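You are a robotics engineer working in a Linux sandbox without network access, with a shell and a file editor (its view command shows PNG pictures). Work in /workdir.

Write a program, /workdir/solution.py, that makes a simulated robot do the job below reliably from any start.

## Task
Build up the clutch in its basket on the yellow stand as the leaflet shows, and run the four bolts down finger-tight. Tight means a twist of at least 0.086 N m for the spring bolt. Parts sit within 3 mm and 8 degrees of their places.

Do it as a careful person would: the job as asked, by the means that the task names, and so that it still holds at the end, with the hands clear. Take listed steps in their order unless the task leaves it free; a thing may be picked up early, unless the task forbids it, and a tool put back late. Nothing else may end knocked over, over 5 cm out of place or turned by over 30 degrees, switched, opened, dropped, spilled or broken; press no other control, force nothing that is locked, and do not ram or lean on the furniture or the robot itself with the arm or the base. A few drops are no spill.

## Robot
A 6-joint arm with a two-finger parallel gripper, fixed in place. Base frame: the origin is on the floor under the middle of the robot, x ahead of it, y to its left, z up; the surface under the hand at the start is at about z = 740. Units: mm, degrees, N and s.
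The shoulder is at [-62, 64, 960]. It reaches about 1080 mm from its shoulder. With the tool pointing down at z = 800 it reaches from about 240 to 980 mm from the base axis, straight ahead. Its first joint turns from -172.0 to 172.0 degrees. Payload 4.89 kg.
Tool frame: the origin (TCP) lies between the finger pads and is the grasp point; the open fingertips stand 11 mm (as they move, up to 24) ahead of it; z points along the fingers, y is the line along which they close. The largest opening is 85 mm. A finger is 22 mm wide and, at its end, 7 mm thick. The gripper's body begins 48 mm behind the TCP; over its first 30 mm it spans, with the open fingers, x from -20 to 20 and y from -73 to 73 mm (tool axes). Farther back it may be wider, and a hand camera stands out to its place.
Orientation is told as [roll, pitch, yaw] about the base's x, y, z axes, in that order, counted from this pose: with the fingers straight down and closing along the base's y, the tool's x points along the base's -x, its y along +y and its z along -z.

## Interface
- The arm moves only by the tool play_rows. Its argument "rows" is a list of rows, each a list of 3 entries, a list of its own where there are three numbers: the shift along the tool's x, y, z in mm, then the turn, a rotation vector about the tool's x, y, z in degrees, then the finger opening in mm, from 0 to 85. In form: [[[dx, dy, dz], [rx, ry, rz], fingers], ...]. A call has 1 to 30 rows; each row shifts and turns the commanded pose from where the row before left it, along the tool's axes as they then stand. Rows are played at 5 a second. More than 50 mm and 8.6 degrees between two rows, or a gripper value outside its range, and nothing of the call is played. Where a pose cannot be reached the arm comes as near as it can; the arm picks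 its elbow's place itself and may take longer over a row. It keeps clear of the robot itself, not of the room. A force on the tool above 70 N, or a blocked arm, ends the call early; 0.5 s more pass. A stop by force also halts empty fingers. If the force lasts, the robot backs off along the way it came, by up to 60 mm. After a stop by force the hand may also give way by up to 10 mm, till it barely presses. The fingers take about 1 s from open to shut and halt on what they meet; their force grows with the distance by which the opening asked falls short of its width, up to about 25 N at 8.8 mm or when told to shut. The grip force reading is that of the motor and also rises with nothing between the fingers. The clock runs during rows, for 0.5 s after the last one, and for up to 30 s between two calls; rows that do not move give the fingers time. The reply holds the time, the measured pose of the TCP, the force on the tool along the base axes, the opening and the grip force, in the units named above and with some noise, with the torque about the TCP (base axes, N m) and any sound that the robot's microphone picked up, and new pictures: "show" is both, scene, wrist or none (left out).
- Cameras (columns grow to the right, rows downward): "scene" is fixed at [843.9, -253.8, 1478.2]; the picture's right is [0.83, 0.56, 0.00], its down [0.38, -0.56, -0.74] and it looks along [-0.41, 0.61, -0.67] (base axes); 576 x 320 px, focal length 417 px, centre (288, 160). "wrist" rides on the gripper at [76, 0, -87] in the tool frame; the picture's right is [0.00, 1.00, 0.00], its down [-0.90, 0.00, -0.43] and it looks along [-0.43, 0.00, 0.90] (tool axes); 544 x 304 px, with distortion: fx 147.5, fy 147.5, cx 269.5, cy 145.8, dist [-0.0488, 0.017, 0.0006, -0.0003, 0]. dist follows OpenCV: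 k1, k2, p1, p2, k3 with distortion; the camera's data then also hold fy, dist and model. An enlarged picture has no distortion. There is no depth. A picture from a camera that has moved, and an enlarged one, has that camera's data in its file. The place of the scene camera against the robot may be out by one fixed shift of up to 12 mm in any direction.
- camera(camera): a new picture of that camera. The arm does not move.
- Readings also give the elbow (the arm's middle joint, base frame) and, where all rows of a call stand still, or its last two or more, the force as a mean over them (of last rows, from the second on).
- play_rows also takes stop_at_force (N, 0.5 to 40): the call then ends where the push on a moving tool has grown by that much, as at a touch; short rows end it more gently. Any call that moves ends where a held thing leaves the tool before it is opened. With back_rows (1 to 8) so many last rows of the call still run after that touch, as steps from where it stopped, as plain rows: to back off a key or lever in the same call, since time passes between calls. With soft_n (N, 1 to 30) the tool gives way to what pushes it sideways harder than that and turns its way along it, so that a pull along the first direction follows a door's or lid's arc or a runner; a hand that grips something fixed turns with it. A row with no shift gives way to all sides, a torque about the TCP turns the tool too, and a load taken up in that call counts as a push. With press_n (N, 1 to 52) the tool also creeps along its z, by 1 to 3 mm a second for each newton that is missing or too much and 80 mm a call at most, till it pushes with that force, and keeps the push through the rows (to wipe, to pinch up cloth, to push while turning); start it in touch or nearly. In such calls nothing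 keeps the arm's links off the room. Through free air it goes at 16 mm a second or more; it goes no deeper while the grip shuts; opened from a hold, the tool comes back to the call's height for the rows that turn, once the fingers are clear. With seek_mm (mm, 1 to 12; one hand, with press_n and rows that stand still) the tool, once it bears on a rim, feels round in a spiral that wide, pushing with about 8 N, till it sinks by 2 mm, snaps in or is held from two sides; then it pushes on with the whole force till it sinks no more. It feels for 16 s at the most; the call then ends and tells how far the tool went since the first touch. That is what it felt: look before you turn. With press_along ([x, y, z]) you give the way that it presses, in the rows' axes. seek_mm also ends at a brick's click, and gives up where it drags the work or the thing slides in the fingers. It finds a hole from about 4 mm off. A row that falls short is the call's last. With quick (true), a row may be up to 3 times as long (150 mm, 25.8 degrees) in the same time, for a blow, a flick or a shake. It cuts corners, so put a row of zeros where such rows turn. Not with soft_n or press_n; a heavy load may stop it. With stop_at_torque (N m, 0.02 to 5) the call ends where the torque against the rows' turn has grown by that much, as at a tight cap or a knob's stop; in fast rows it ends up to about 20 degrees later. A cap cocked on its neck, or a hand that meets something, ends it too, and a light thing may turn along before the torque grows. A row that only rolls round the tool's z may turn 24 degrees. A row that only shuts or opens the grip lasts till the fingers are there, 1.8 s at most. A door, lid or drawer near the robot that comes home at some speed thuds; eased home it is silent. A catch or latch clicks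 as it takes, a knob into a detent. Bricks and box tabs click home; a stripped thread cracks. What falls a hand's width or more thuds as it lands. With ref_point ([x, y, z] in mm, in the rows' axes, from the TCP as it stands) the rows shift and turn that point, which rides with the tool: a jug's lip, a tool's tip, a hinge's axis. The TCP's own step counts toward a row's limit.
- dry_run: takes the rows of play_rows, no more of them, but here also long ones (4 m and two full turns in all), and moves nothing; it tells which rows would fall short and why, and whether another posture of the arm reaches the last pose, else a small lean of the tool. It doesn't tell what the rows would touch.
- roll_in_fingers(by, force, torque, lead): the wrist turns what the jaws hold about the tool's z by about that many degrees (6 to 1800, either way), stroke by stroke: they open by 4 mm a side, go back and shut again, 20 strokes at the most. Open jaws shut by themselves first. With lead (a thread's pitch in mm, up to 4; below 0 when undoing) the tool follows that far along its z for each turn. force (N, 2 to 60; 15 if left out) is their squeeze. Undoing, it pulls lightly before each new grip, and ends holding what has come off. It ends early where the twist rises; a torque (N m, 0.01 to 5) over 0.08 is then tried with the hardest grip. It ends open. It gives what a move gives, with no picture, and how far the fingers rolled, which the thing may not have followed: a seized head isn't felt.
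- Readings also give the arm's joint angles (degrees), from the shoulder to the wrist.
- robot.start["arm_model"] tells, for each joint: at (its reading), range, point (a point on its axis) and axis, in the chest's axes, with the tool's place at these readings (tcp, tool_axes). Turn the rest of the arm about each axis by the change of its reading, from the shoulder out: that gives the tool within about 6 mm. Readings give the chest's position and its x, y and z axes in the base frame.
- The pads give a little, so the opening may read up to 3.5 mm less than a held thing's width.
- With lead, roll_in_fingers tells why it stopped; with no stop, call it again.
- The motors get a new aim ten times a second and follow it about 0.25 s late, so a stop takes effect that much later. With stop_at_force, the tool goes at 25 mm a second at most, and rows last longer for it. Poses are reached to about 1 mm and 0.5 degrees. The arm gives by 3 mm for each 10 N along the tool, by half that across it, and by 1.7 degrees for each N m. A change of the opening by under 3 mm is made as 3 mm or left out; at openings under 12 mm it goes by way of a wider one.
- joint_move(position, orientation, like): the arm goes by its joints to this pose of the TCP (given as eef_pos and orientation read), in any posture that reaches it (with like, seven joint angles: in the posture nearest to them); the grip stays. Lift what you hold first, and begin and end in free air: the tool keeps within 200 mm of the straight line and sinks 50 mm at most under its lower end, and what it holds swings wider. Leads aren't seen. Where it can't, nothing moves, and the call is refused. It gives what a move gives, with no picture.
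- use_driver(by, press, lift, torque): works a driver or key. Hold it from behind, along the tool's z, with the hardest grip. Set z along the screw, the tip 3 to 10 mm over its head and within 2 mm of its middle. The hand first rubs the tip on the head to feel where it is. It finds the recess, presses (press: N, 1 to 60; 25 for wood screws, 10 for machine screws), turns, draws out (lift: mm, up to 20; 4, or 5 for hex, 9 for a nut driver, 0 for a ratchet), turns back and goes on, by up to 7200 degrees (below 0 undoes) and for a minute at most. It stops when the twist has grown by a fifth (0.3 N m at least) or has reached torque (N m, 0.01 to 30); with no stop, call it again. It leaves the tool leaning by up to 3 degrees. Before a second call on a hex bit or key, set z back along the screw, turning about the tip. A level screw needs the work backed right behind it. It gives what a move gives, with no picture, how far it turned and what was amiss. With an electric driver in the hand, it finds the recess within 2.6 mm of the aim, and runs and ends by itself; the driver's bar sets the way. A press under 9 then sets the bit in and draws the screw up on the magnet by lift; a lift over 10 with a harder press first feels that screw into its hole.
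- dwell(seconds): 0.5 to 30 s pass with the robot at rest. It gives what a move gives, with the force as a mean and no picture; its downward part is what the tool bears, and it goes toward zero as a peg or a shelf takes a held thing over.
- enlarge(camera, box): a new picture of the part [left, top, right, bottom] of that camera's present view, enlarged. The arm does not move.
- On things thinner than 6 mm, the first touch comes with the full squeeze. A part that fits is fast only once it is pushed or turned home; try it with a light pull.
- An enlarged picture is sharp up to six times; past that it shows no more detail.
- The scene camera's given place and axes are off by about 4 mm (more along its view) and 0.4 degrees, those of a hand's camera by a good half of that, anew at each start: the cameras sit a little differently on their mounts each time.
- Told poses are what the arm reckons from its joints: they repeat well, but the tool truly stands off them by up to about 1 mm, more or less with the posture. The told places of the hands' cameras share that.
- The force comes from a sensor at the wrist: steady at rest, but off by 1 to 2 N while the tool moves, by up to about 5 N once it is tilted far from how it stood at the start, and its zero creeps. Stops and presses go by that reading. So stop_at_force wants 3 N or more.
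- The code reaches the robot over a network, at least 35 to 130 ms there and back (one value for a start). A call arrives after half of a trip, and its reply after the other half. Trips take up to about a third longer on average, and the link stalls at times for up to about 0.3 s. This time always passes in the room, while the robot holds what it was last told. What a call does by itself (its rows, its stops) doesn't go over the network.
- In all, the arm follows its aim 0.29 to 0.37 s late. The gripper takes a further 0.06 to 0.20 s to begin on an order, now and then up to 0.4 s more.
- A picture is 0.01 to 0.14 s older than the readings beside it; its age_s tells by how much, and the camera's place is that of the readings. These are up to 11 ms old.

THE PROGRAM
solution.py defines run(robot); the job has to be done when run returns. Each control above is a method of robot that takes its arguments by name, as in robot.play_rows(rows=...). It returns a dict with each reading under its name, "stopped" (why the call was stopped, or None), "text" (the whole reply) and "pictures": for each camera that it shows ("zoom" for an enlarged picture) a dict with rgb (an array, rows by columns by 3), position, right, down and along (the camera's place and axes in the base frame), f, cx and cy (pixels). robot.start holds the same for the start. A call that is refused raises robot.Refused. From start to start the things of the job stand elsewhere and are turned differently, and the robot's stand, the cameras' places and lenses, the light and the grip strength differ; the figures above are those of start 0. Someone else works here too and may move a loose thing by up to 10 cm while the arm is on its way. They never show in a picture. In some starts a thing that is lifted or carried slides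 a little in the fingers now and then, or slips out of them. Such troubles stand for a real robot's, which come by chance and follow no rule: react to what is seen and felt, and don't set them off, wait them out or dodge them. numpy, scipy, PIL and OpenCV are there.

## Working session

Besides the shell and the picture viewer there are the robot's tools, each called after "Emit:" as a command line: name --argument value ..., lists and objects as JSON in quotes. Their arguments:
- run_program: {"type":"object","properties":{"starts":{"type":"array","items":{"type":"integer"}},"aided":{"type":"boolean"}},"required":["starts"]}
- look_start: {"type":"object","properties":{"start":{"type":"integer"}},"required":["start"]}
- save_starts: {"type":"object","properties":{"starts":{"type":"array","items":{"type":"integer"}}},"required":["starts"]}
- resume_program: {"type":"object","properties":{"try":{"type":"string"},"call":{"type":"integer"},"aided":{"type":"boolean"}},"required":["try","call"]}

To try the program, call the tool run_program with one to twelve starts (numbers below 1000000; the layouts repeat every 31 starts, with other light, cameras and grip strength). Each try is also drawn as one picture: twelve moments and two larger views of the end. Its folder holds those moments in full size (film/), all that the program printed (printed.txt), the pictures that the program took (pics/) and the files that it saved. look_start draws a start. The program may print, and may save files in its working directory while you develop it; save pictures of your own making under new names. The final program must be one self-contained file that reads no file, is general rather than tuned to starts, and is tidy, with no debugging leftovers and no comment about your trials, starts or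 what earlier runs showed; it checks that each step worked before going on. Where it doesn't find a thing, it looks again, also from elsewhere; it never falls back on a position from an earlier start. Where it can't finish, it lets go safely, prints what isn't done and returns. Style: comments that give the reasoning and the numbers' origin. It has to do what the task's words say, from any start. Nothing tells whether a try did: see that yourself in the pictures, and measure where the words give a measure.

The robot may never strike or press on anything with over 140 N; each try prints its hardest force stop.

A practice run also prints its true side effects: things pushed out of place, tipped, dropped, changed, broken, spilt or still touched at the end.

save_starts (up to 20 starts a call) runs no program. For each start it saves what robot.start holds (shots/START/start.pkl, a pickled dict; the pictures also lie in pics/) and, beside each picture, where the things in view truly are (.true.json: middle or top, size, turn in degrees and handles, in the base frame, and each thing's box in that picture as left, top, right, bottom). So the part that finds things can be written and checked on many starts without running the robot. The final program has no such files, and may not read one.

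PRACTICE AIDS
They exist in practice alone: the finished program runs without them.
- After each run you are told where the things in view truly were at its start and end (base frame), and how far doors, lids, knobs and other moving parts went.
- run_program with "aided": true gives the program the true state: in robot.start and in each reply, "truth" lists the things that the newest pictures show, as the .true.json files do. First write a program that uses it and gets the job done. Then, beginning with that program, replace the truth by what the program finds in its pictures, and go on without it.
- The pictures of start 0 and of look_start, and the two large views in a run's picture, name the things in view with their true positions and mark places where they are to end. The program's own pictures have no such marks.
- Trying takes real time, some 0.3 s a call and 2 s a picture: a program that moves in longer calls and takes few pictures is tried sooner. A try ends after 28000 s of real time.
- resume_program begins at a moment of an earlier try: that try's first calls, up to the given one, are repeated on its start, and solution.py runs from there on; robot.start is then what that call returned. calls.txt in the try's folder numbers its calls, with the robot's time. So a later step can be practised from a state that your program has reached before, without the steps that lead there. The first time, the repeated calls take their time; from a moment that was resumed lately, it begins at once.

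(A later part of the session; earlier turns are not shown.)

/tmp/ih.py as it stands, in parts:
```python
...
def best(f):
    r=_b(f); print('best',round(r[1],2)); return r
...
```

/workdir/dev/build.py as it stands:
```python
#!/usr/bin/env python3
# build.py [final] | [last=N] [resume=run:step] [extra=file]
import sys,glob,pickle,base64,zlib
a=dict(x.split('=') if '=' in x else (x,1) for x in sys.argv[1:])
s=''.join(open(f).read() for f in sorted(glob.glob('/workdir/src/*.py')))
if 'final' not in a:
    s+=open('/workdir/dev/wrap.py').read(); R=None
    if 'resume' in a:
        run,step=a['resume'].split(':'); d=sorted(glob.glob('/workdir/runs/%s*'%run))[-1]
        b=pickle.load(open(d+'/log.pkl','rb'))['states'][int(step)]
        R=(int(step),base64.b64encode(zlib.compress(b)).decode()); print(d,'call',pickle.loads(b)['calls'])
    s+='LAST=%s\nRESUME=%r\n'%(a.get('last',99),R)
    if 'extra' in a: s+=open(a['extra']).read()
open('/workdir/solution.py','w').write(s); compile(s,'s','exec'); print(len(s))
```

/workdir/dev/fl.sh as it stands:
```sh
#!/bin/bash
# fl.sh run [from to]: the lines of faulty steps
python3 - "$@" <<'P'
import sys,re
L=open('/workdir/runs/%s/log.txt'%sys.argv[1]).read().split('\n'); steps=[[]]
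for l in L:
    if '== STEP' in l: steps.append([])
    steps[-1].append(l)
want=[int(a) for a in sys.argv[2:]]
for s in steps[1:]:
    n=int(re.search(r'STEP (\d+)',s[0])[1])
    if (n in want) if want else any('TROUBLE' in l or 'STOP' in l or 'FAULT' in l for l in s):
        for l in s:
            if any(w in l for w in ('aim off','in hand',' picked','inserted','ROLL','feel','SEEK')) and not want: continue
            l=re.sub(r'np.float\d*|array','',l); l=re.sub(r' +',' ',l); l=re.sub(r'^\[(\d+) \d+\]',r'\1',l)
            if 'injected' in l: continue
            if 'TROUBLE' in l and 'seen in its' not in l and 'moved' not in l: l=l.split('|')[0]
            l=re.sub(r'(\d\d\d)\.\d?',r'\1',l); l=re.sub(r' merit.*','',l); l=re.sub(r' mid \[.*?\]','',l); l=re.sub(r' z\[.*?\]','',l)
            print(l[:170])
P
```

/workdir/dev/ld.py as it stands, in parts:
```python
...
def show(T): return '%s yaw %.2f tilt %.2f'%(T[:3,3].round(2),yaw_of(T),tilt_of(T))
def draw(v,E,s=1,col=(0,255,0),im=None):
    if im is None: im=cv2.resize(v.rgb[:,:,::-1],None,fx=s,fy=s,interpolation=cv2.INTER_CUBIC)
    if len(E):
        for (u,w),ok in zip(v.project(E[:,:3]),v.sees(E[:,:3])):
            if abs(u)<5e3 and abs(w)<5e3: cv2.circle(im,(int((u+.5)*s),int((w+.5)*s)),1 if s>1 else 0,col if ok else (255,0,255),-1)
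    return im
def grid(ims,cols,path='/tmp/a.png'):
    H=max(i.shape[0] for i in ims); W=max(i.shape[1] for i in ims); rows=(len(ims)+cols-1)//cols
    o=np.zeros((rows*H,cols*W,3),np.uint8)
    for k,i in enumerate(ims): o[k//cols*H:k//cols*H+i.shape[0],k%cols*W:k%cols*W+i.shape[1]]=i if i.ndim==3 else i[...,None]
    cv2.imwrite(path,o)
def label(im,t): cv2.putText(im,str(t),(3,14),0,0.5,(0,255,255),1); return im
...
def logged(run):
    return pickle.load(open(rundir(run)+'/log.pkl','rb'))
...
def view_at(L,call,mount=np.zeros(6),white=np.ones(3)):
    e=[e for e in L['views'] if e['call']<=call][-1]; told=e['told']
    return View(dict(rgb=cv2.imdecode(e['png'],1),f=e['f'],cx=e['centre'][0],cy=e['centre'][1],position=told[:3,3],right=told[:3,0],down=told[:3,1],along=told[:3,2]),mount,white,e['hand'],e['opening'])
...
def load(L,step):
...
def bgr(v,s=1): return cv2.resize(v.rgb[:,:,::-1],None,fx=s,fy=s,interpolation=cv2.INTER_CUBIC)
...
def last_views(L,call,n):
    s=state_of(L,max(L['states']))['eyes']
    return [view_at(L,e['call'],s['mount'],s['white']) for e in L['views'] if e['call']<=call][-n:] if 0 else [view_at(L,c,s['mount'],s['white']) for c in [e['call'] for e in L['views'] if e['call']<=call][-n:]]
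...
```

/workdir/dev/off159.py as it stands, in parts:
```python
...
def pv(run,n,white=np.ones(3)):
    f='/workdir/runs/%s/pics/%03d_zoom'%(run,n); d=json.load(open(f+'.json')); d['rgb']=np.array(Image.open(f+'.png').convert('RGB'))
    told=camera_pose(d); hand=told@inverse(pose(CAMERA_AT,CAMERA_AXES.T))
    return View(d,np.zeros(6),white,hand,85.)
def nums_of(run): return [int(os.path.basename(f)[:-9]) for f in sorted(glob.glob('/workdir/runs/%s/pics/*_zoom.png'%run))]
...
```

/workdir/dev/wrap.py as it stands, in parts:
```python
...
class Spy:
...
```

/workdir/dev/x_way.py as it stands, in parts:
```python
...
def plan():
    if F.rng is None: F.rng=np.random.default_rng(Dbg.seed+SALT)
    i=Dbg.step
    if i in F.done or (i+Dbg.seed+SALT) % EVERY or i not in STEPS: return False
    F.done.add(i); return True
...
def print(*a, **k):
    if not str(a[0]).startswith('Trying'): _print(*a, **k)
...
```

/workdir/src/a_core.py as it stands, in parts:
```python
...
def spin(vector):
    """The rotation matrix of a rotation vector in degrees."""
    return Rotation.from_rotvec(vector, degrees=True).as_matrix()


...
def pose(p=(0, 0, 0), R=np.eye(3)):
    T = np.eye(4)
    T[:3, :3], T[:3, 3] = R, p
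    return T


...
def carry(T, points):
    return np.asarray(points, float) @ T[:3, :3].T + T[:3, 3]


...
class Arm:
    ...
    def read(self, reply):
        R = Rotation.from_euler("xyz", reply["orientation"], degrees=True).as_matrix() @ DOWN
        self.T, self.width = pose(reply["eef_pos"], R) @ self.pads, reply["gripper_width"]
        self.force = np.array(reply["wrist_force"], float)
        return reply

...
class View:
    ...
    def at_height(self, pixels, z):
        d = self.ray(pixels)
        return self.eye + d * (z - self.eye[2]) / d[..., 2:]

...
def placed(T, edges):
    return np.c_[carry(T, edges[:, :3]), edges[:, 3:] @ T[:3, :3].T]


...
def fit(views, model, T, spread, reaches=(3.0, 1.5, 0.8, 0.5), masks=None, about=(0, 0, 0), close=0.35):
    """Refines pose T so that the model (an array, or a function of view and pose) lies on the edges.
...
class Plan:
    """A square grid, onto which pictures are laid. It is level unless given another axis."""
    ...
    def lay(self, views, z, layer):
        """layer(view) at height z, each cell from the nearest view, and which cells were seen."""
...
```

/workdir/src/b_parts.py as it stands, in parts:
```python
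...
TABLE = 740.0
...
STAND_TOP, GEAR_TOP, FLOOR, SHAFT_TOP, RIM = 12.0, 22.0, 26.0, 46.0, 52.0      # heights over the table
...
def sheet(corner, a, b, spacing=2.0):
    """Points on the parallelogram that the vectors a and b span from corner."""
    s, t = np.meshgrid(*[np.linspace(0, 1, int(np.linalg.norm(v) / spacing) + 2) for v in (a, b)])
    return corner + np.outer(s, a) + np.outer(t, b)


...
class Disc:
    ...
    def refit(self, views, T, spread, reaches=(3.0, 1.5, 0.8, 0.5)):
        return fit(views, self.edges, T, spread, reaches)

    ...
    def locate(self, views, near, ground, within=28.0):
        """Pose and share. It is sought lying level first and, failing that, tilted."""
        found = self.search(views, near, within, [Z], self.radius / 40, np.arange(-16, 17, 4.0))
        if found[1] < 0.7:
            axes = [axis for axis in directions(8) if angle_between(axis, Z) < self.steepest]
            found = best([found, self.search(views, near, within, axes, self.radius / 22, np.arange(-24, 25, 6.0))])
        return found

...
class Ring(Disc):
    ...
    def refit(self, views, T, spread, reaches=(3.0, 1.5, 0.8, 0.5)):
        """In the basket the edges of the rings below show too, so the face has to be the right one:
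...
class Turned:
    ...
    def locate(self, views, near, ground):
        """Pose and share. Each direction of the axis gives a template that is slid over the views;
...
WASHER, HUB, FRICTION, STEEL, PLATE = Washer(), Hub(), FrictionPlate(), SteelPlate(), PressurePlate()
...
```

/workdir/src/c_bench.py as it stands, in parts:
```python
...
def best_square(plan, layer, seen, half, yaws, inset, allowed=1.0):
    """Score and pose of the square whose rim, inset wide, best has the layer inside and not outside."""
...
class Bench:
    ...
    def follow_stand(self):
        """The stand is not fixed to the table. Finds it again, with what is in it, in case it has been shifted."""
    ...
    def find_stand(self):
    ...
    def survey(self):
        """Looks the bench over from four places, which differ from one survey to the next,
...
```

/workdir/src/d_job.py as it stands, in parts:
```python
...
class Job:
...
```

```bash
cd /workdir; cp dev/final_v3.py solution.py; grep -c FAULT runs/046_*/log.txt; dev/fl.sh 046_start196 3 | cut -c1-230 | head -40
```

```text
runs/046_start194/log.txt:7
runs/046_start196/log.txt:1
runs/046_start200/log.txt:9
runs/046_start203/log.txt:7
runs/046_start207/log.txt:8
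runs/046_start210/log.txt:8
54 == STEP 3 fit the hub cpu 9
60 locate hub [235 349] -> [237 344 747] y23.1 t8.2 0.79 TRUE [242, 345, 771] y-157 t8
60 grip yaw 68 lean -3 w63.0 seat True
67 picked w63.6
68 FAULT way hub 9 of 16 [311 459 851]
79 widelocate hub [355 535] -> [359 535 796] y10.0 t3.2 0.44 TRUE [303, 449, 790] y168 t37
79 searched clutch hub None TRUE [303, 449, 790] y168 t37
91 survey hub(310,460 0.84) fric(0,402 0.87) fric(0,554 0.85) fric(152,554 0.70) stee(707,413 0.86) stee(707,564 0.82) pres(557,563 1.10) spri(800,434 0.96) spri(570,324 
97 locate hub [311 461] -> [309 458 772] y86.5 t32.8 0.44 TRUE [303, 449, 790] y168 t37
97 TROUBLE no hub is where one was seen 
103 TROUBLE the yellow stand is lost from sight 
117 survey hub(301,439 0.55) fric(152,553 0.79) fric(4,553 0.63) fric(3,402 0.58) stee(706,564 0.98) stee(706,413 0.73) pres(556,563 1.16) spri(466,467 0.91) spri(799,437
123 locate hub [302 439] -> [309 459 771] y83.8 t34.5 0.51 TRUE [303, 449, 790] y168 t37
123 TROUBLE no hub is where one was seen 
131 widelocate hub [355 535] -> [356 536 798] y6.9 t2.5 0.45 TRUE [303, 449, 790] y168 t37
131 searched clutch hub None TRUE [303, 449, 790] y168 t37
143 survey hub(168,249 0.54) fric(3,404 0.82) fric(1,554 0.77) fric(152,555 0.64) stee(706,414 1.03) stee(706,566 0.80) pres(555,562 1.00) spri(568,318 0.95) spri(804,432
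149 locate hub [169 250] -> [186 172 748] y60.5 t0.6 0.15 TRUE [303, 449, 790] y168 t37
149 TROUBLE no hub is where one was seen 
155 TROUBLE the yellow stand is lost from sight 
163 widelocate hub [355 535] -> [359 534 797] y3.5 t3.6 0.44 TRUE [303, 449, 790] y168 t37
163 searched clutch hub None TRUE [303, 449, 790] y168 t37
175 survey hub(-128,257 0.35) fric(151,554 0.87) fric(3,401 0.75) fric(3,553 0.73) stee(706,564 1.05) stee(705,413 0.89) pres(554,563 1.11) spri(794,437 0.91) spri(471,33
181 locate hub [-129 258] -> [-132 248 697] y25.4 t56.0 0.17 TRUE [303, 449, 790] y168 t37
181 TROUBLE no hub is where one was seen 
189 widelocate hub [355 535] -> [359 534 796] y0.2 t4.1 0.45 TRUE [303, 449, 790] y168 t37
189 searched clutch hub None TRUE [303, 449, 790] y168 t37
201 survey hub(17,196 0.34) fric(1,402 0.87) fric(1,554 0.85) fric(153,554 0.69) stee(707,413 0.87) stee(707,564 0.82) pres(557,563 1.10) spri(799,434 0.96) spri(570,324 
207 locate hub [ 17. 197] -> [ 57.1 184 740] y30.3 t6.1 0.18 TRUE [303, 449, 790] y168 t37
207 TROUBLE no hub is where one was seen 
213 TROUBLE the yellow stand is lost from sight 
221 widelocate hub [355 535] -> [359 534 797 ] y2.6 t4.0 0.45 TRUE [303, 449, 790] y168 t37
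221 searched clutch hub None TRUE [303, 449, 790] y168 t37
233 survey hub(39,261 0.34) fric(152,553 0.79) fric(4,553 0.64) fric(4,401 0.58) stee(706,564 0.97) stee(707,413 0.74) pres(557,563 1.16) spri(466,466 0.90) spri(798,437 
239 locate hub [ 40. 261] -> [ 51. 242 708] y15.9 t57.9 0.16 TRUE [303, 449, 790] y168 t37
239 TROUBLE no hub is where one was seen 
247 widelocate hub [355 535] -> [350 532 794 ] y3.9 t1.0 0.42 TRUE [303, 449, 790] y168 t37
247 searched clutch hub None TRUE [303, 449, 790] y168 t37
259 survey hub(198,249 0.48) fric(3,402 0.83) fric(3,554 0.77) fric(152,556 0.63) stee(706,414 1.03) stee(706,566 0.80) pres(556,562 1.00) spri(567,315 0.95) spri(803,432
265 locate hub [199 250] -> [196 263 773] y17.4 t54.8 0.22 TRUE [303, 449, 790] y168 t37
```

```bash
cd /workdir; dev/fl.sh 046_start194 18 | cut -c1-200 | grep -v "survey" | head -70
```

```text
881 == STEP 18 fit a bolt and run it down cpu 225
887 locate bolt [196 490] -> [211 475 754] y22.1 t110 0.68 TRUE [20.0, 633, 816] y-5.0 t0
887 grip yaw -219 lean -10 w13.0 seat False
895 picked w12.0
896 FAULT way bolt 3 of 18 [182 495 818]
897 SOUND heard: thud
905 FOLLOWED stand [ 47.5 633 740] y46.1 t0.0
911 searched clutch bolt None TRUE [45.0, 660, 816] y-64.0 t0
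929 locate bolt [-35. 599] -> [-31.9 576 750] y21.9 t91.8 0.06 TRUE [20.0, 633, 816] y-5.0 t0
929 TROUBLE no bolt is where one was seen 
935 FOLLOWED stand [ 47.5 633 740] y46.1 t0.0
947 TROUBLE no bolt is in sight 
953 FOLLOWED stand [ 47.5 633 740] y46.1 t0.0
959 searched clutch bolt None TRUE [45.0, 660, 816] y-64.0 t0
978 locate bolt [-364 419] -> [-365 421 740] y41.3 t55.4 0.12 TRUE [20.0, 633, 816] y-5.0 t0
978 TROUBLE no bolt is where one was seen 
984 FOLLOWED stand [ 47.5 633 740] y46.1 t0.0
990 searched clutch bolt None TRUE [45.0, 660, 816] y-64.0 t0
1002 TROUBLE no bolt is in sight 
1008 FOLLOWED stand [ 47.5 633 740] y46.1 t0.0
1014 PUSHED 67 from [117 606 790] to [-26. 637 790] ended [-27. 639 879]
1021 PUSHED 67 from [-22. 660 790] to [121 629 790] ended [121 632 880]
1028 PUSHED 67 from [126 603 783] to [-36. 637 783] ended [-37. 639 880]
1035 PUSHED 67 from [-31. 663 783] to [131 629 783] ended [131 632 880]
1039 FOLLOWED stand [ 47.5 633 740] y46.1 t0.0
1045 searched clutch bolt None TRUE [45.0, 660, 816] y-64.0 t0
1063 locate bolt [-32. 596] -> [-46.2 594 745] y19.7 t73.6 0.11 TRUE [20.0, 633, 816] y-5.0 t0
1063 TROUBLE no bolt is where one was seen 
1069 FOLLOWED stand [ 47.5 633 740] y46.1 t0.0
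1075 searched clutch bolt None TRUE [45.0, 660, 816] y-64.0 t0
1087 TROUBLE no bolt is in sight 
1093 FOLLOWED stand [ 47.5 633 740] y46.1 t0.0
1099 searched clutch bolt None TRUE [45.0, 660, 816] y-64.0 t0
1117 locate bolt [-364 419] -> [-365 421 740] y4.7 t53.8 0.12 TRUE [20.0, 633, 816] y-5.0 t0
1117 TROUBLE no bolt is where one was seen 
1123 FOLLOWED stand [ 47.5 633 740] y46.1 t0.0
1127 FOLLOWED stand [ 47.5 633 740] y46.1 t0.0
1133 searched clutch bolt None TRUE [45.0, 660, 816] y-64.0 t0
1145 TROUBLE no bolt is in sight 
1151 FOLLOWED stand [ 47.5 633 740] y46.1 t0.0
1157 searched clutch bolt None TRUE [45.0, 660, 816] y-64.0 t0
1175 locate bolt [-37. 600] -> [-53.3 588 746 ] y-1.1 t74.9 0.09 TRUE [20.0, 633, 816] y-5.0 t0
1175 TROUBLE no bolt is where one was seen 
1183 PUSHED 67 from [117 606 790] to [-26. 637 790] ended [-27. 641 880]
1189 PUSHED 67 from [-22. 660 790] to [121 629 790] ended [ 50. 564 880]
1195 PUSHED 67 from [126 603 783] to [-36. 637 783] ended [-37. 636 880]
1202 PUSHED 67 from [-31. 663 783] to [131 629 783] ended [131 628 880]
1206 FOLLOWED stand [ 47.5 633 740] y46.1 t0.0
1212 searched clutch bolt None TRUE [46.0, 660, 816] y-64.0 t0
1224 TROUBLE no bolt is in sight 
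1230 FOLLOWED stand [ 47.5 633 740] y46.1 t0.0
1234 FOLLOWED stand [ 47.5 633 740] y46.1 t0.0
1240 searched clutch bolt None TRUE [46.0, 660, 816] y-64.0 t0
1259 locate bolt [-364 419] -> [-365 423 741] y8.0 t60.9 0.13 TRUE [20.0, 634, 816] y-5.0 t0
1259 TROUBLE no bolt is where one was seen 
1265 FOLLOWED stand [ 47.5 633 740] y46.1 t0.0
1271 searched clutch bolt None TRUE [46.0, 660, 816] y-64.0 t0
1283 TROUBLE no bolt is in sight 
1289 FOLLOWED stand [ 47.5 633 740] y46.1 t0.0
1295 searched clutch bolt None TRUE [46.0, 660, 816] y-64.0 t0
1313 locate bolt [-35. 599] -> [-33.1 590 764] y-45.0 t178 0.05 TRUE [20.0, 634, 816] y-5.0 t0
1313 TROUBLE no bolt is where one was seen 
1319 FOLLOWED stand [ 47.5 633 740] y46.1 t0.0
1323 FOLLOWED stand [ 47.5 633 740] y46.1 t0.0
1329 searched clutch bolt None TRUE [46.0, 660, 816] y-64.0 t0
1341 TROUBLE no bolt is in sight 
1349 PUSHED 67 from [117 606 790] to [-26. 637 790] ended [-27. 638 881]
1356 PUSHED 67 from [-22. 660 790] to [121 629 790] ended [122 632 879]
1363 PUSHED 67 from [126 603 783] to [-36. 637 783] ended [-37. 638 880]
1370 PUSHED 67 from [-31. 663 783] to [131 629 783] ended [131 631 880]
```

View /workdir/runs/046_start194/film.png

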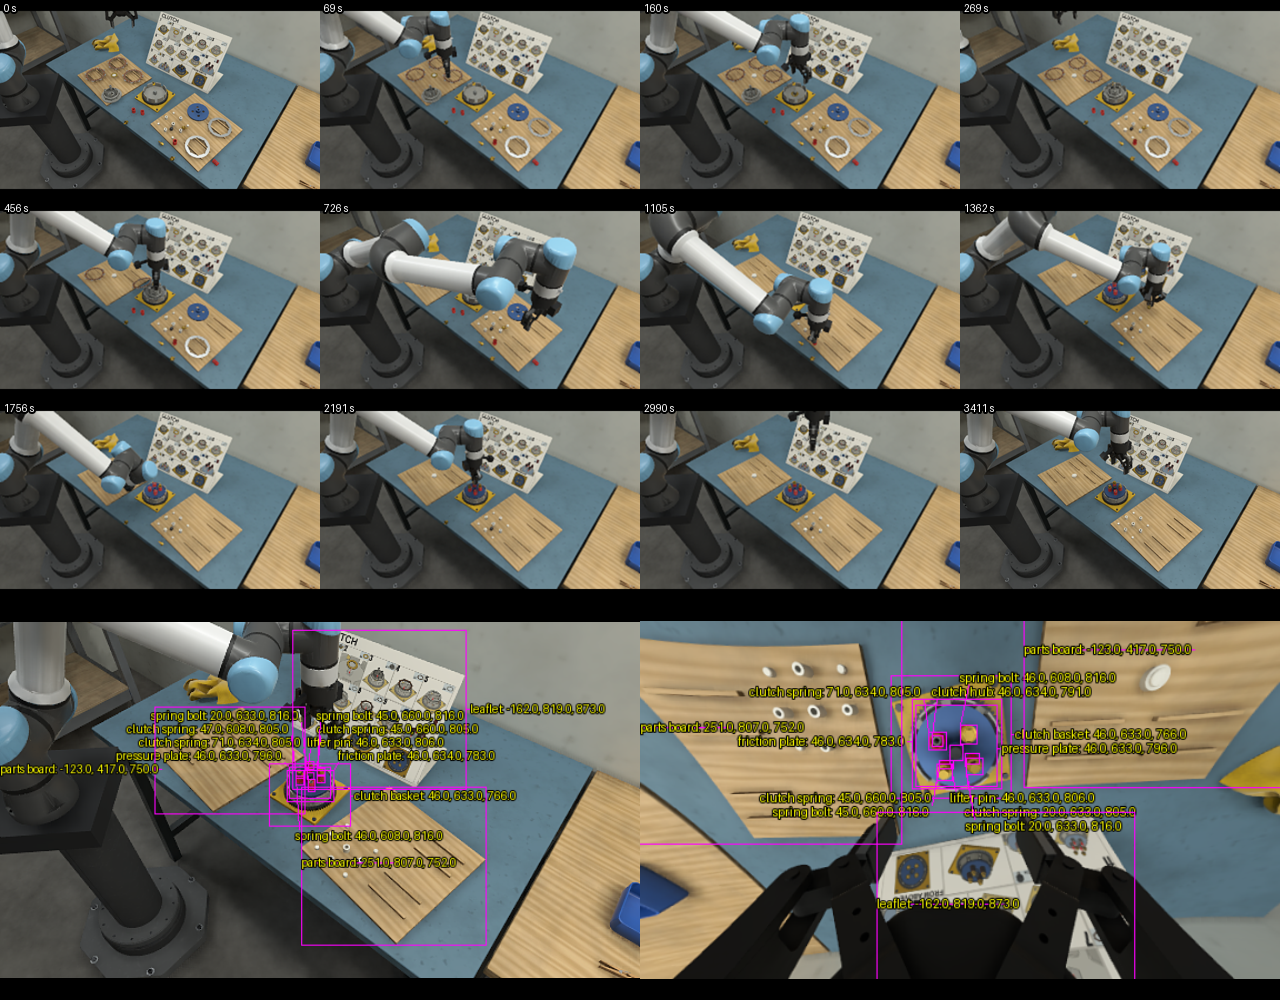

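```bash
cd /workdir; ls runs/046_start194/film runs/046_start194 | tr '\n' ' '; python3 - <<'E'
import cv2,glob,numpy as np
fs=sorted(glob.glob('/workdir/runs/046_start194/film/*.png'))
a=[cv2.imread(f) for f in fs]; print([x.shape for x in a][:1],len(a))
im=np.vstack([np.hstack([a[0],a[9]]),np.hstack([a[10],a[11]])])
cv2.imwrite('/workdir/dev/sheet.png',cv2.resize(im,None,fx=1400/im.shape[1],fy=1400/im.shape[1],interpolation=cv2.INTER_CUBIC))
E
grep -n "SOUND\|STOP" runs/046_start194/log.txt | head; grep -rl "boot" runs/*/printed.txt shots/*/pics/*.true.json 2>/dev/null | head
```

```text
runs/046_start194: calls.txt film film.png log.pkl log.txt pics printed.txt solution.py  runs/046_start194/film: 00_0s.png 01_69s.png 02_160s.png 03_269s.png 04_456s.png 05_726s.png 06_1105s.png 07_1362s.png 08_1756s.png 09_2191s.png 10_2990s.png 11_3411s.png [(400, 640, 3)] 12
64:[231 499] STOPPED stopped in row 7: the held thing left the tool; the commande [11.7, 544.8, 828.7] of 8 since pick 94.4
129:[455 969] STOPPED stopped in row 7: the held thing left the tool; the commande [96.4, 593.2, 861.7] of 7 since pick 2.2
136:[481 1012] STOPPED stopped in row 7: the held thing left the tool; the commande [85.0, 534.1, 830.0] of 24 since pick 2.5
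258:[897 2267] SOUND heard: thud
```

View /workdir/dev/sheet.png

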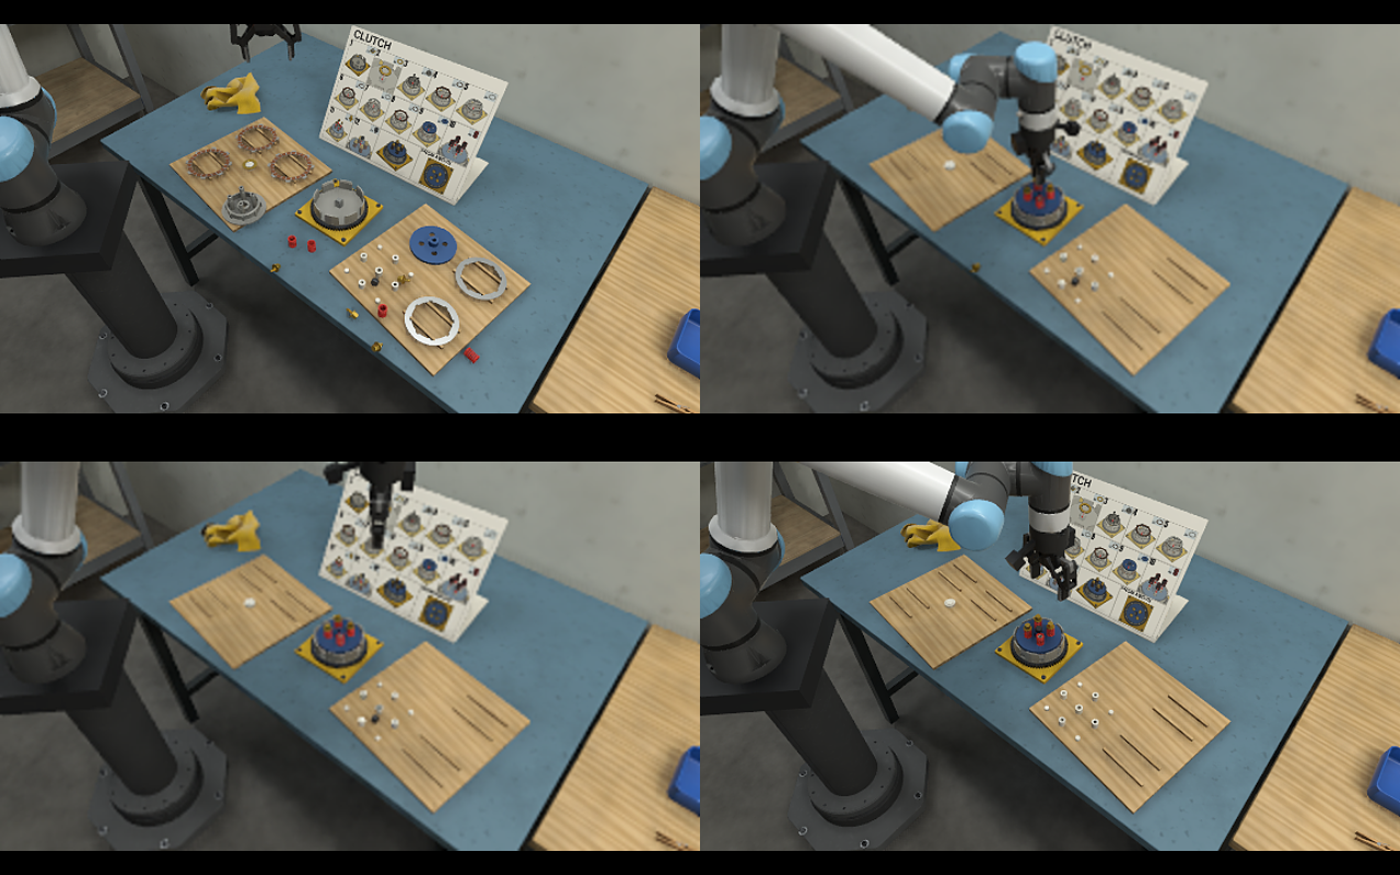

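```bash
cd /workdir; python3 - <<'E'
exec(open('/workdir/dev/ld.py').read())
L=logged('046_start194')
W=[e['call'] for e in L['views'] if e['f']<160]; print(W)
ims=[]
for c in [W[0]]+[w for w in W if w<896][-1:]+[w for w in W if w>896][:1]+W[-1:]:
    v=view_at(L,c); ims.append(label(cv2.resize(bgr(v),(700,392)),c))
grid(ims,2,'/workdir/dev/sheet.png')
E
grep -rho '"name": "[^"]*"' shots/*/pics/*.true.json | sort | uniq -c | sort -rn | head -30
```

```text
[3, 53, 57, 215, 219, 237, 240, 244, 461, 487, 491, 731, 904, 934, 952, 983, 1007, 1038, 1068, 1092, 1122, 1126, 1150, 1205, 1229, 1233, 1264, 1288, 1318, 1322, 1373]
    248 "name": "clutch spring"
    186 "name": "friction plate"
    126 "name": "spring bolt"
    124 "name": "steel plate"
     62 "name": "thrust washer"
     62 "name": "pressure plate"
     62 "name": "clutch hub"
     62 "name": "clutch basket"
     60 "name": "lifter pin"
```

View /workdir/dev/sheet.png

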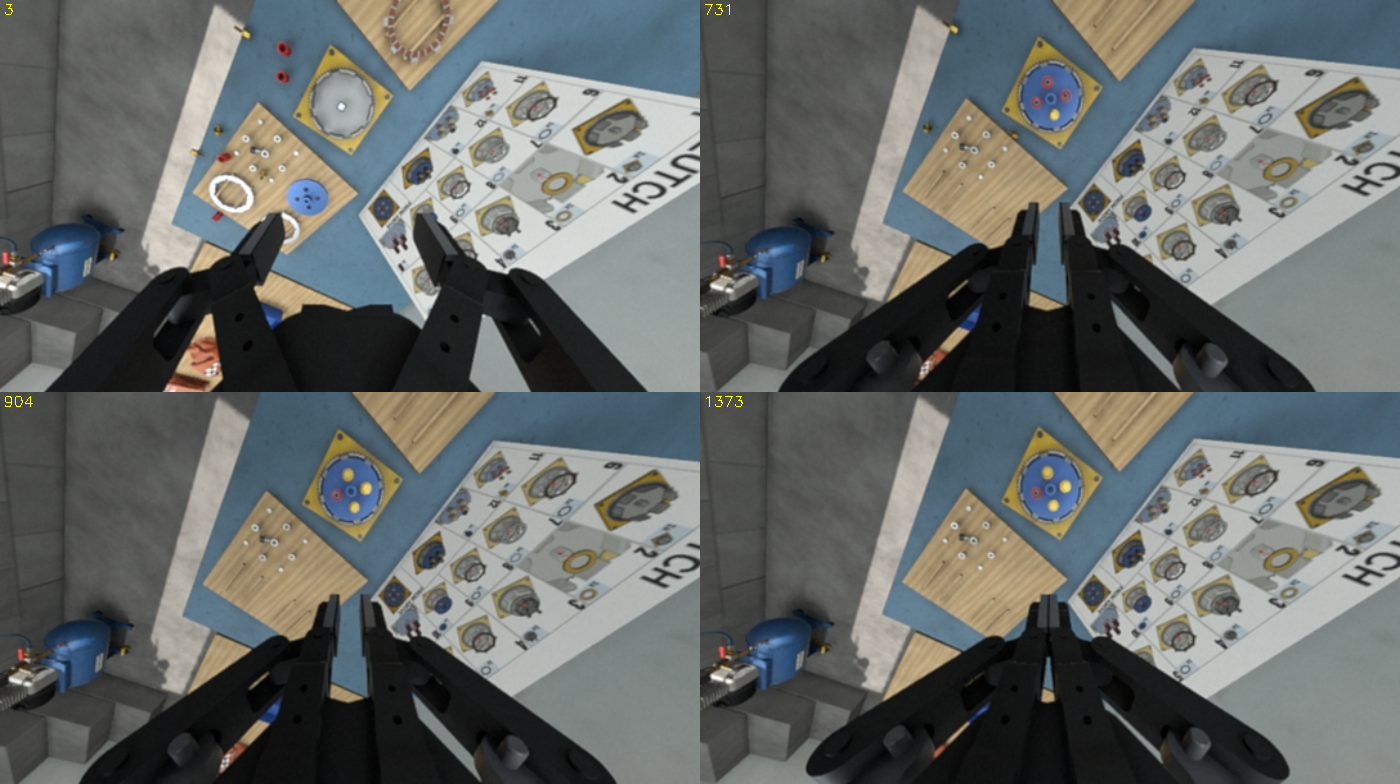

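```bash
cd /workdir; printf 'def run(robot):\n    robot.dwell(seconds=5)\n' > solution.py; sed -n '893,900p' runs/046_start194/calls.txt
```

```text
893 2259.8 s play_rows
894 2261.1 s play_rows
895 2263.4 s play_rows
896 2265.3 s play_rows
897 2266.6 s play_rows
898 2268.0 s play_rows
899 2269.3 s play_rows
900 2270.6 s play_rows
```

Emit:
resume_program --try "046_start194" --call 900 --aided true

```text
start 194: the program ran to its end; ended at 2276 s after 1 calls; force stops 0; side effects: te boot tipped; te boot was pushed out of place; picture: runs/047_start194/film.png
truly, at the start (base frame, mm): clutch basket middle [46.0, 633.0, 766.0], turned 46.0 degrees; thrust washer middle [-123.0, 417.0, 758.0], turned 37.0 degrees; clutch hub middle [21.0, 409.0, 772.0], turned -43.0 degrees; friction plate middle [-138.0, 312.0, 758.0], turned 37.0 degrees; steel plate middle [356.0, 789.0, 758.0], turned 35.0 degrees; friction plate middle [-228.0, 432.0, 758.0], turned 37.0 degrees; steel plate middle [269.0, 911.0, 758.0], turned 35.0 degrees; friction plate middle [-108.0, 522.0, 758.0], turned 37.0 degrees; pressure plate middle [171.0, 832.0, 760.0], turned 38.0 degrees; lifter pin middle [254.0, 693.0, 756.0], turned -56.0 degrees; clutch spring middle [429.0, 850.0, 748.0], turned -56.0 degrees; clutch spring middle [150.0, 564.0, 752.0], turned 80.0 degrees; clutch spring middle [133.0, 522.0, 752.0], turned 107.0 degrees; clutch spring middle [328.0, 696.0, 761.0], turned 68.0 degrees; spring bolt middle [259.0, 752.0, 759.0], turned 180.0 degrees; spring bolt middle [321.0, 636.0, 750.0], turned 170.0 degrees
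truly, at the end (base frame, mm): clutch basket middle [46.0, 633.0, 766.0], turned 46.0 degrees; friction plate middle [46.0, 633.0, 783.0], turned -44.0 degrees; pressure plate middle [46.0, 633.0, 796.0], turned 47.0 degrees; lifter pin middle [254.0, 693.0, 756.0], turned -56.0 degrees; clutch spring middle [45.0, 660.0, 805.0], turned 47.0 degrees; clutch spring middle [71.0, 634.0, 805.0], turned -133.0 degrees; clutch spring middle [47.0, 608.0, 805.0], turned 136.0 degrees; spring bolt middle [45.0, 660.0, 816.0], turned -64.0 degrees; spring bolt middle [20.0, 633.0, 816.0], turned -5.0 degrees; spring bolt middle [46.0, 608.0, 816.0], turned 38.0 degrees; parts board middle [-123.0, 417.0, 750.0], turned 37.0 degrees; parts board middle [251.0, 807.0, 752.0], turned 35.0 degrees
```

```bash
cd /workdir; cp dev/final_v3.py solution.py
```

```text
(no output)
```

```bash
cd /workdir; printf 'def run(robot):\n    for _ in range(4):\n        robot.dwell(seconds=30)\n' > solution.py
```

```text
(no output)
```

Emit:
run_program --starts '[194]' --aided true

```text
start 194: the program ran to its end; ended at 122 s after 4 calls; force stops 0; side effects: none; picture: runs/048_start194/film.png
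truly, at the start (base frame, mm): clutch basket middle [46.0, 633.0, 766.0], turned 46.0 degrees; thrust washer middle [-123.0, 417.0, 758.0], turned 37.0 degrees; clutch hub middle [21.0, 409.0, 772.0], turned -43.0 degrees; friction plate middle [-138.0, 312.0, 758.0], turned 37.0 degrees; steel plate middle [356.0, 789.0, 758.0], turned 35.0 degrees; friction plate middle [-228.0, 432.0, 758.0], turned 37.0 degrees; steel plate middle [269.0, 911.0, 758.0], turned 35.0 degrees; friction plate middle [-108.0, 522.0, 758.0], turned 37.0 degrees; pressure plate middle [171.0, 832.0, 760.0], turned 38.0 degrees; lifter pin middle [254.0, 693.0, 756.0], turned -56.0 degrees; clutch spring middle [429.0, 850.0, 748.0], turned -56.0 degrees; clutch spring middle [150.0, 564.0, 752.0], turned 80.0 degrees; clutch spring middle [133.0, 522.0, 752.0], turned 107.0 degrees; clutch spring middle [328.0, 696.0, 761.0], turned 68.0 degrees; spring bolt middle [259.0, 752.0, 759.0], turned 180.0 degrees; spring bolt middle [321.0, 636.0, 750.0], turned 170.0 degrees
truly, at the end (base frame, mm): clutch basket middle [46.0, 633.0, 766.0], turned 46.0 degrees; thrust washer middle [-123.0, 417.0, 758.0], turned 37.0 degrees; clutch hub middle [21.0, 409.0, 772.0], turned -43.0 degrees; friction plate middle [-138.0, 312.0, 758.0], turned 37.0 degrees; steel plate middle [356.0, 789.0, 758.0], turned 35.0 degrees; friction plate middle [-228.0, 432.0, 758.0], turned 37.0 degrees; steel plate middle [269.0, 911.0, 758.0], turned 35.0 degrees; friction plate middle [-108.0, 522.0, 758.0], turned 37.0 degrees; pressure plate middle [171.0, 832.0, 760.0], turned 38.0 degrees; lifter pin middle [254.0, 693.0, 756.0], turned -56.0 degrees; clutch spring middle [429.0, 850.0, 748.0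], turned -56.0 degrees; clutch spring middle [150.0, 564.0, 752.0], turned 80.0 degrees; clutch spring middle [133.0, 522.0, 752.0], turned 107.0 degrees; clutch spring middle [328.0, 696.0, 761.0], turned 68.0 degrees; spring bolt middle [259.0, 752.0, 759.0], turned 180.0 degrees; spring bolt middle [321.0, 636.0, 750.0], turned 170.0 degrees
```

```bash
cd /workdir; cat > dev/x_sur.py <<'E'
def run(robot):
    robot=Spy(robot); job=Job(robot); job.bench.find_stand()
    for _ in range(5): job.bench.survey()
    for _ in range(2): job.bench.follow_stand()
E
python3 dev/build.py extra=dev/x_sur.py
```

```text
118111
```

Emit:
run_program --starts '[194]' --aided true

```text
start 194: the program ran to its end; ended at 148 s after 87 calls; force stops 0; side effects: none; picture: runs/049_start194/film.png
truly, at the start (base frame, mm): clutch basket middle [46.0, 633.0, 766.0], turned 46.0 degrees; thrust washer middle [-123.0, 417.0, 758.0], turned 37.0 degrees; clutch hub middle [21.0, 409.0, 772.0], turned -43.0 degrees; friction plate middle [-138.0, 312.0, 758.0], turned 37.0 degrees; steel plate middle [356.0, 789.0, 758.0], turned 35.0 degrees; friction plate middle [-228.0, 432.0, 758.0], turned 37.0 degrees; steel plate middle [269.0, 911.0, 758.0], turned 35.0 degrees; friction plate middle [-108.0, 522.0, 758.0], turned 37.0 degrees; pressure plate middle [171.0, 832.0, 760.0], turned 38.0 degrees; lifter pin middle [254.0, 693.0, 756.0], turned -56.0 degrees; clutch spring middle [429.0, 850.0, 748.0], turned -56.0 degrees; clutch spring middle [150.0, 564.0, 752.0], turned 80.0 degrees; clutch spring middle [133.0, 522.0, 752.0], turned 107.0 degrees; clutch spring middle [328.0, 696.0, 761.0], turned 68.0 degrees; spring bolt middle [259.0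, 752.0, 759.0], turned 180.0 degrees; spring bolt middle [321.0, 636.0, 750.0], turned 170.0 degrees
truly, at the end (base frame, mm): clutch basket middle [46.0, 633.0, 766.0], turned 46.0 degrees; thrust washer middle [-123.0, 417.0, 758.0], turned 37.0 degrees; clutch hub middle [21.0, 409.0, 772.0], turned -43.0 degrees; friction plate middle [-138.0, 312.0, 758.0], turned 37.0 degrees; steel plate middle [356.0, 789.0, 758.0], turned 35.0 degrees; friction plate middle [-228.0, 432.0, 758.0], turned 37.0 degrees; steel plate middle [269.0, 911.0, 758.0], turned 35.0 degrees; friction plate middle [-108.0, 522.0, 758.0], turned 37.0 degrees; pressure plate middle [171.0, 832.0, 760.0], turned 38.0 degrees; lifter pin middle [254.0, 693.0, 756.0], turned -56.0 degrees; clutch spring middle [429.0, 850.0, 748.0], turned -56.0 degrees; clutch spring middle [150.0, 564.0, 752.0], turned 80.0 degrees; clutch spring middle [133.0, 522.0, 752.0], turned 107.0 degrees; clutch spring middle [328.0, 696.0, 761.0], turned 68.0 degrees; spring bolt middle [259.0, 752.0, 759.0], turned 180.0 degrees; spring bolt middle [321.0, 636.0, 750.0], turned 170.0 degrees
```

```bash
cd /workdir; cp dev/final_v3.py solution.py
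```

```text
(no output)
```

```bash
cd /workdir; cat > dev/off196.py <<'E'
exec(open('/workdir/dev/ld.py').read())
L=logged('046_start196'); job=load(L,3); b=job.bench
ims=[]
for call,near in ((97,[311,461,757]),(123,[302,439,757])):
    V=last_views(L,call,3)
    T,s=HUB.locate(V,np.array(near,float),b.ground); print(show(T),s, carry(T,23.5*Z))
    for v in V: ims.append(label(draw(v,placed(T,HUB.edges)),'%d %.2f'%(call,fit([v],HUB.edges,T,[.01]*6,(0.5,))[1])))
V=last_views(L,103,3)
for v in V[-2:]: ims.append(label(bgr(v),'f%d'%v.f))
view=V[-1]; plan=Plan(b.stand[:3,3],140,1.5); y,seen=plan.lay([view],TABLE+STAND_TOP,lambda v:v.hue['gold']); print(best_square(plan,y,seen,75,range(0,90,2),6)[0])
ims.append(cv2.resize(np.uint8(255*y*seen),(300,300)))
grid(ims,3,'/workdir/dev/sheet.png')
E
python3 dev/off196.py
```

```text
[309.93 458.93 771.61] yaw 86.32 tilt 34.12 0.4657342657342658 [302.51 448.03 791.07]
[309.83 459.08 771.85] yaw 83.80 tilt 34.50 0.5152777777777778 [302.38 448.05 791.21]
0.22386988
```

View /workdir/dev/sheet.png

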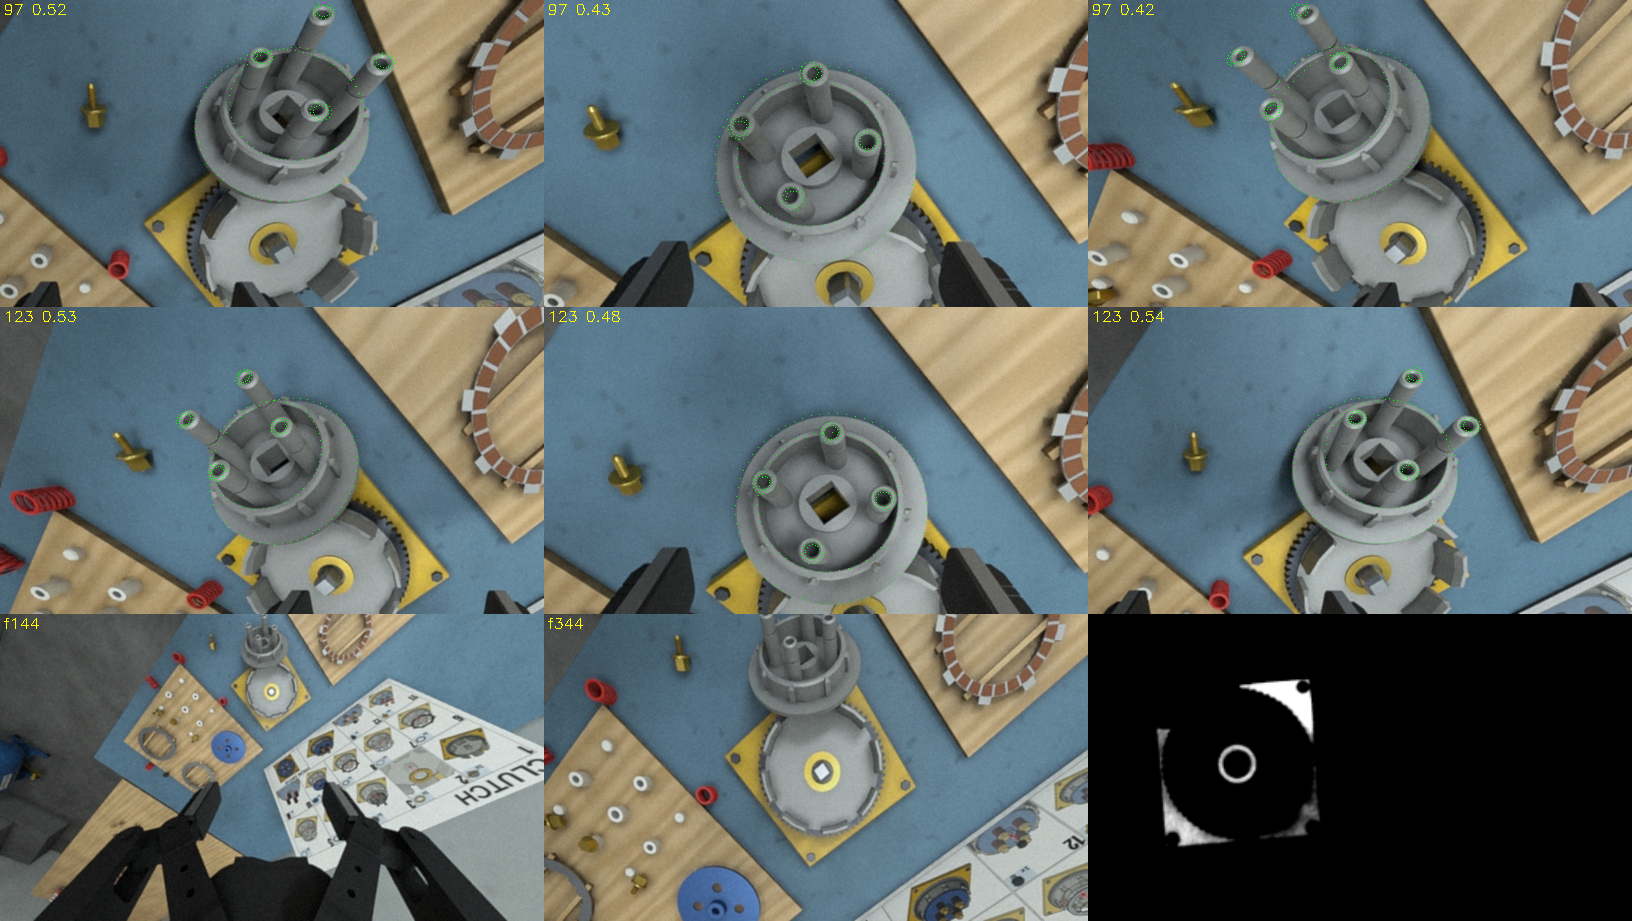

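```bash
cd /workdir; cat > dev/off196b.py <<'E'
exec(open('/workdir/dev/ld.py').read())
import time
L=logged('046_start196'); job=load(L,3); b=job.bench
def polish(k,V,T,s):
    for _ in range(3):
        about=k.height/2*Z
        moves=[pose(2*d*a) for a in (X,Y,Z) for d in (1,-1)]+[pose(R=spin(3*d*a)) for a in (X,Y,Z) for d in (1,-1)]
        T2,s2=best([k.refit(V,T@pose(about)@m@pose(-about),[3,3,4,5,5,4],(2.5,1.5,0.8,0.5)) for m in moves])
        print('   ',show(T2),round(s2,2))
        if s2<s+0.01: break
        T,s=T2,s2
    return T,s
for call,near in ((97,[311,461,757]),(123,[302,439,757]),(79,None),(131,None)):
    V=last_views(L,call,3); t=time.time()
    T,s=HUB.locate(V,np.array(near,float),b.ground) if near else HUB.locate(V,carry(b.stand,46*Z),b.ground,within=105); print(call,show(T),s,time.time()-t)
    t=time.time(); polish(HUB,V,T,s); print(time.time()-t)
E
python3 dev/off196b.py; cat > dev/ev_stand.py <<'E'
src=open('/workdir/dev/off159.py').read().split("if __name__")[0]; exec(src)
R=[]
for d in sorted(glob.glob('/workdir/runs/0[2-4]*_start*')):
    run=os.path.basename(d); ns=nums_of(run)
    if len(ns)<20: continue
    a,v=pv(run,ns[0]),pv(run,ns[1])
    if not (a.f<160 and 300<v.f<400): continue
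    h,w=v.rgb.shape[:2]; spot=v.at_height([w/2,h/2],TABLE)
    plan=Plan(spot,140,1.5); y,seen=plan.lay([v],TABLE+STAND_TOP,lambda v:v.hue['gold'])
    R.append((round(float(best_square(plan,y,seen,75,range(0,90,2),6)[0]),2),run.split('start')[1]))
R=sorted(set(R)); print(len(R),R[:12],R[len(R)//2])
E
python3 dev/ev_stand.py
```

```text
97 [309.93 458.93 771.61] yaw 86.32 tilt 34.12 0.4657342657342658 22.91299080848694
    [310.37 459.95 771.34] yaw 83.18 tilt 36.35 0.61
    [310.54 460.21 770.9 ] yaw 83.35 tilt 36.79 0.68
    [310.57 460.23 770.91] yaw 83.09 tilt 36.76 0.67
0.7102162837982178
123 [309.83 459.08 771.85] yaw 83.80 tilt 34.50 0.5152777777777778 22.37701940536499
    [310.52 460.14 771.17] yaw 83.10 tilt 36.61 0.71
    [310.54 460.18 771.09] yaw 83.11 tilt 36.68 0.73
    [310.54 460.19 771.07] yaw 83.13 tilt 36.69 0.73
0.7147934436798096
79 [353.52 535.56 786.44] yaw 5.73 tilt 2.85 0.4555555555555556 41.935354471206665
    [353.6  535.78 786.47] yaw 6.22 tilt 3.11 0.47
    [353.69 535.94 786.2 ] yaw 6.29 tilt 2.91 0.47
0.442533016204834
131 [362.94 536.2  786.26] yaw 0.65 tilt 0.81 0.4375 40.46203637123108
    [363.1  536.52 785.49] yaw -1.45 tilt 1.39 0.45
0.2313535213470459
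88 [(0.31, '2'), (0.35, '196'), (0.35, '48'), (0.36, '29'), (0.38, '124'), (0.4, '12'), (0.4, '33'), (0.4, '60'), (0.42, '171'), (0.42, '30'), (0.43, '166'), (0.44, '20')] (0.54, '103')
```

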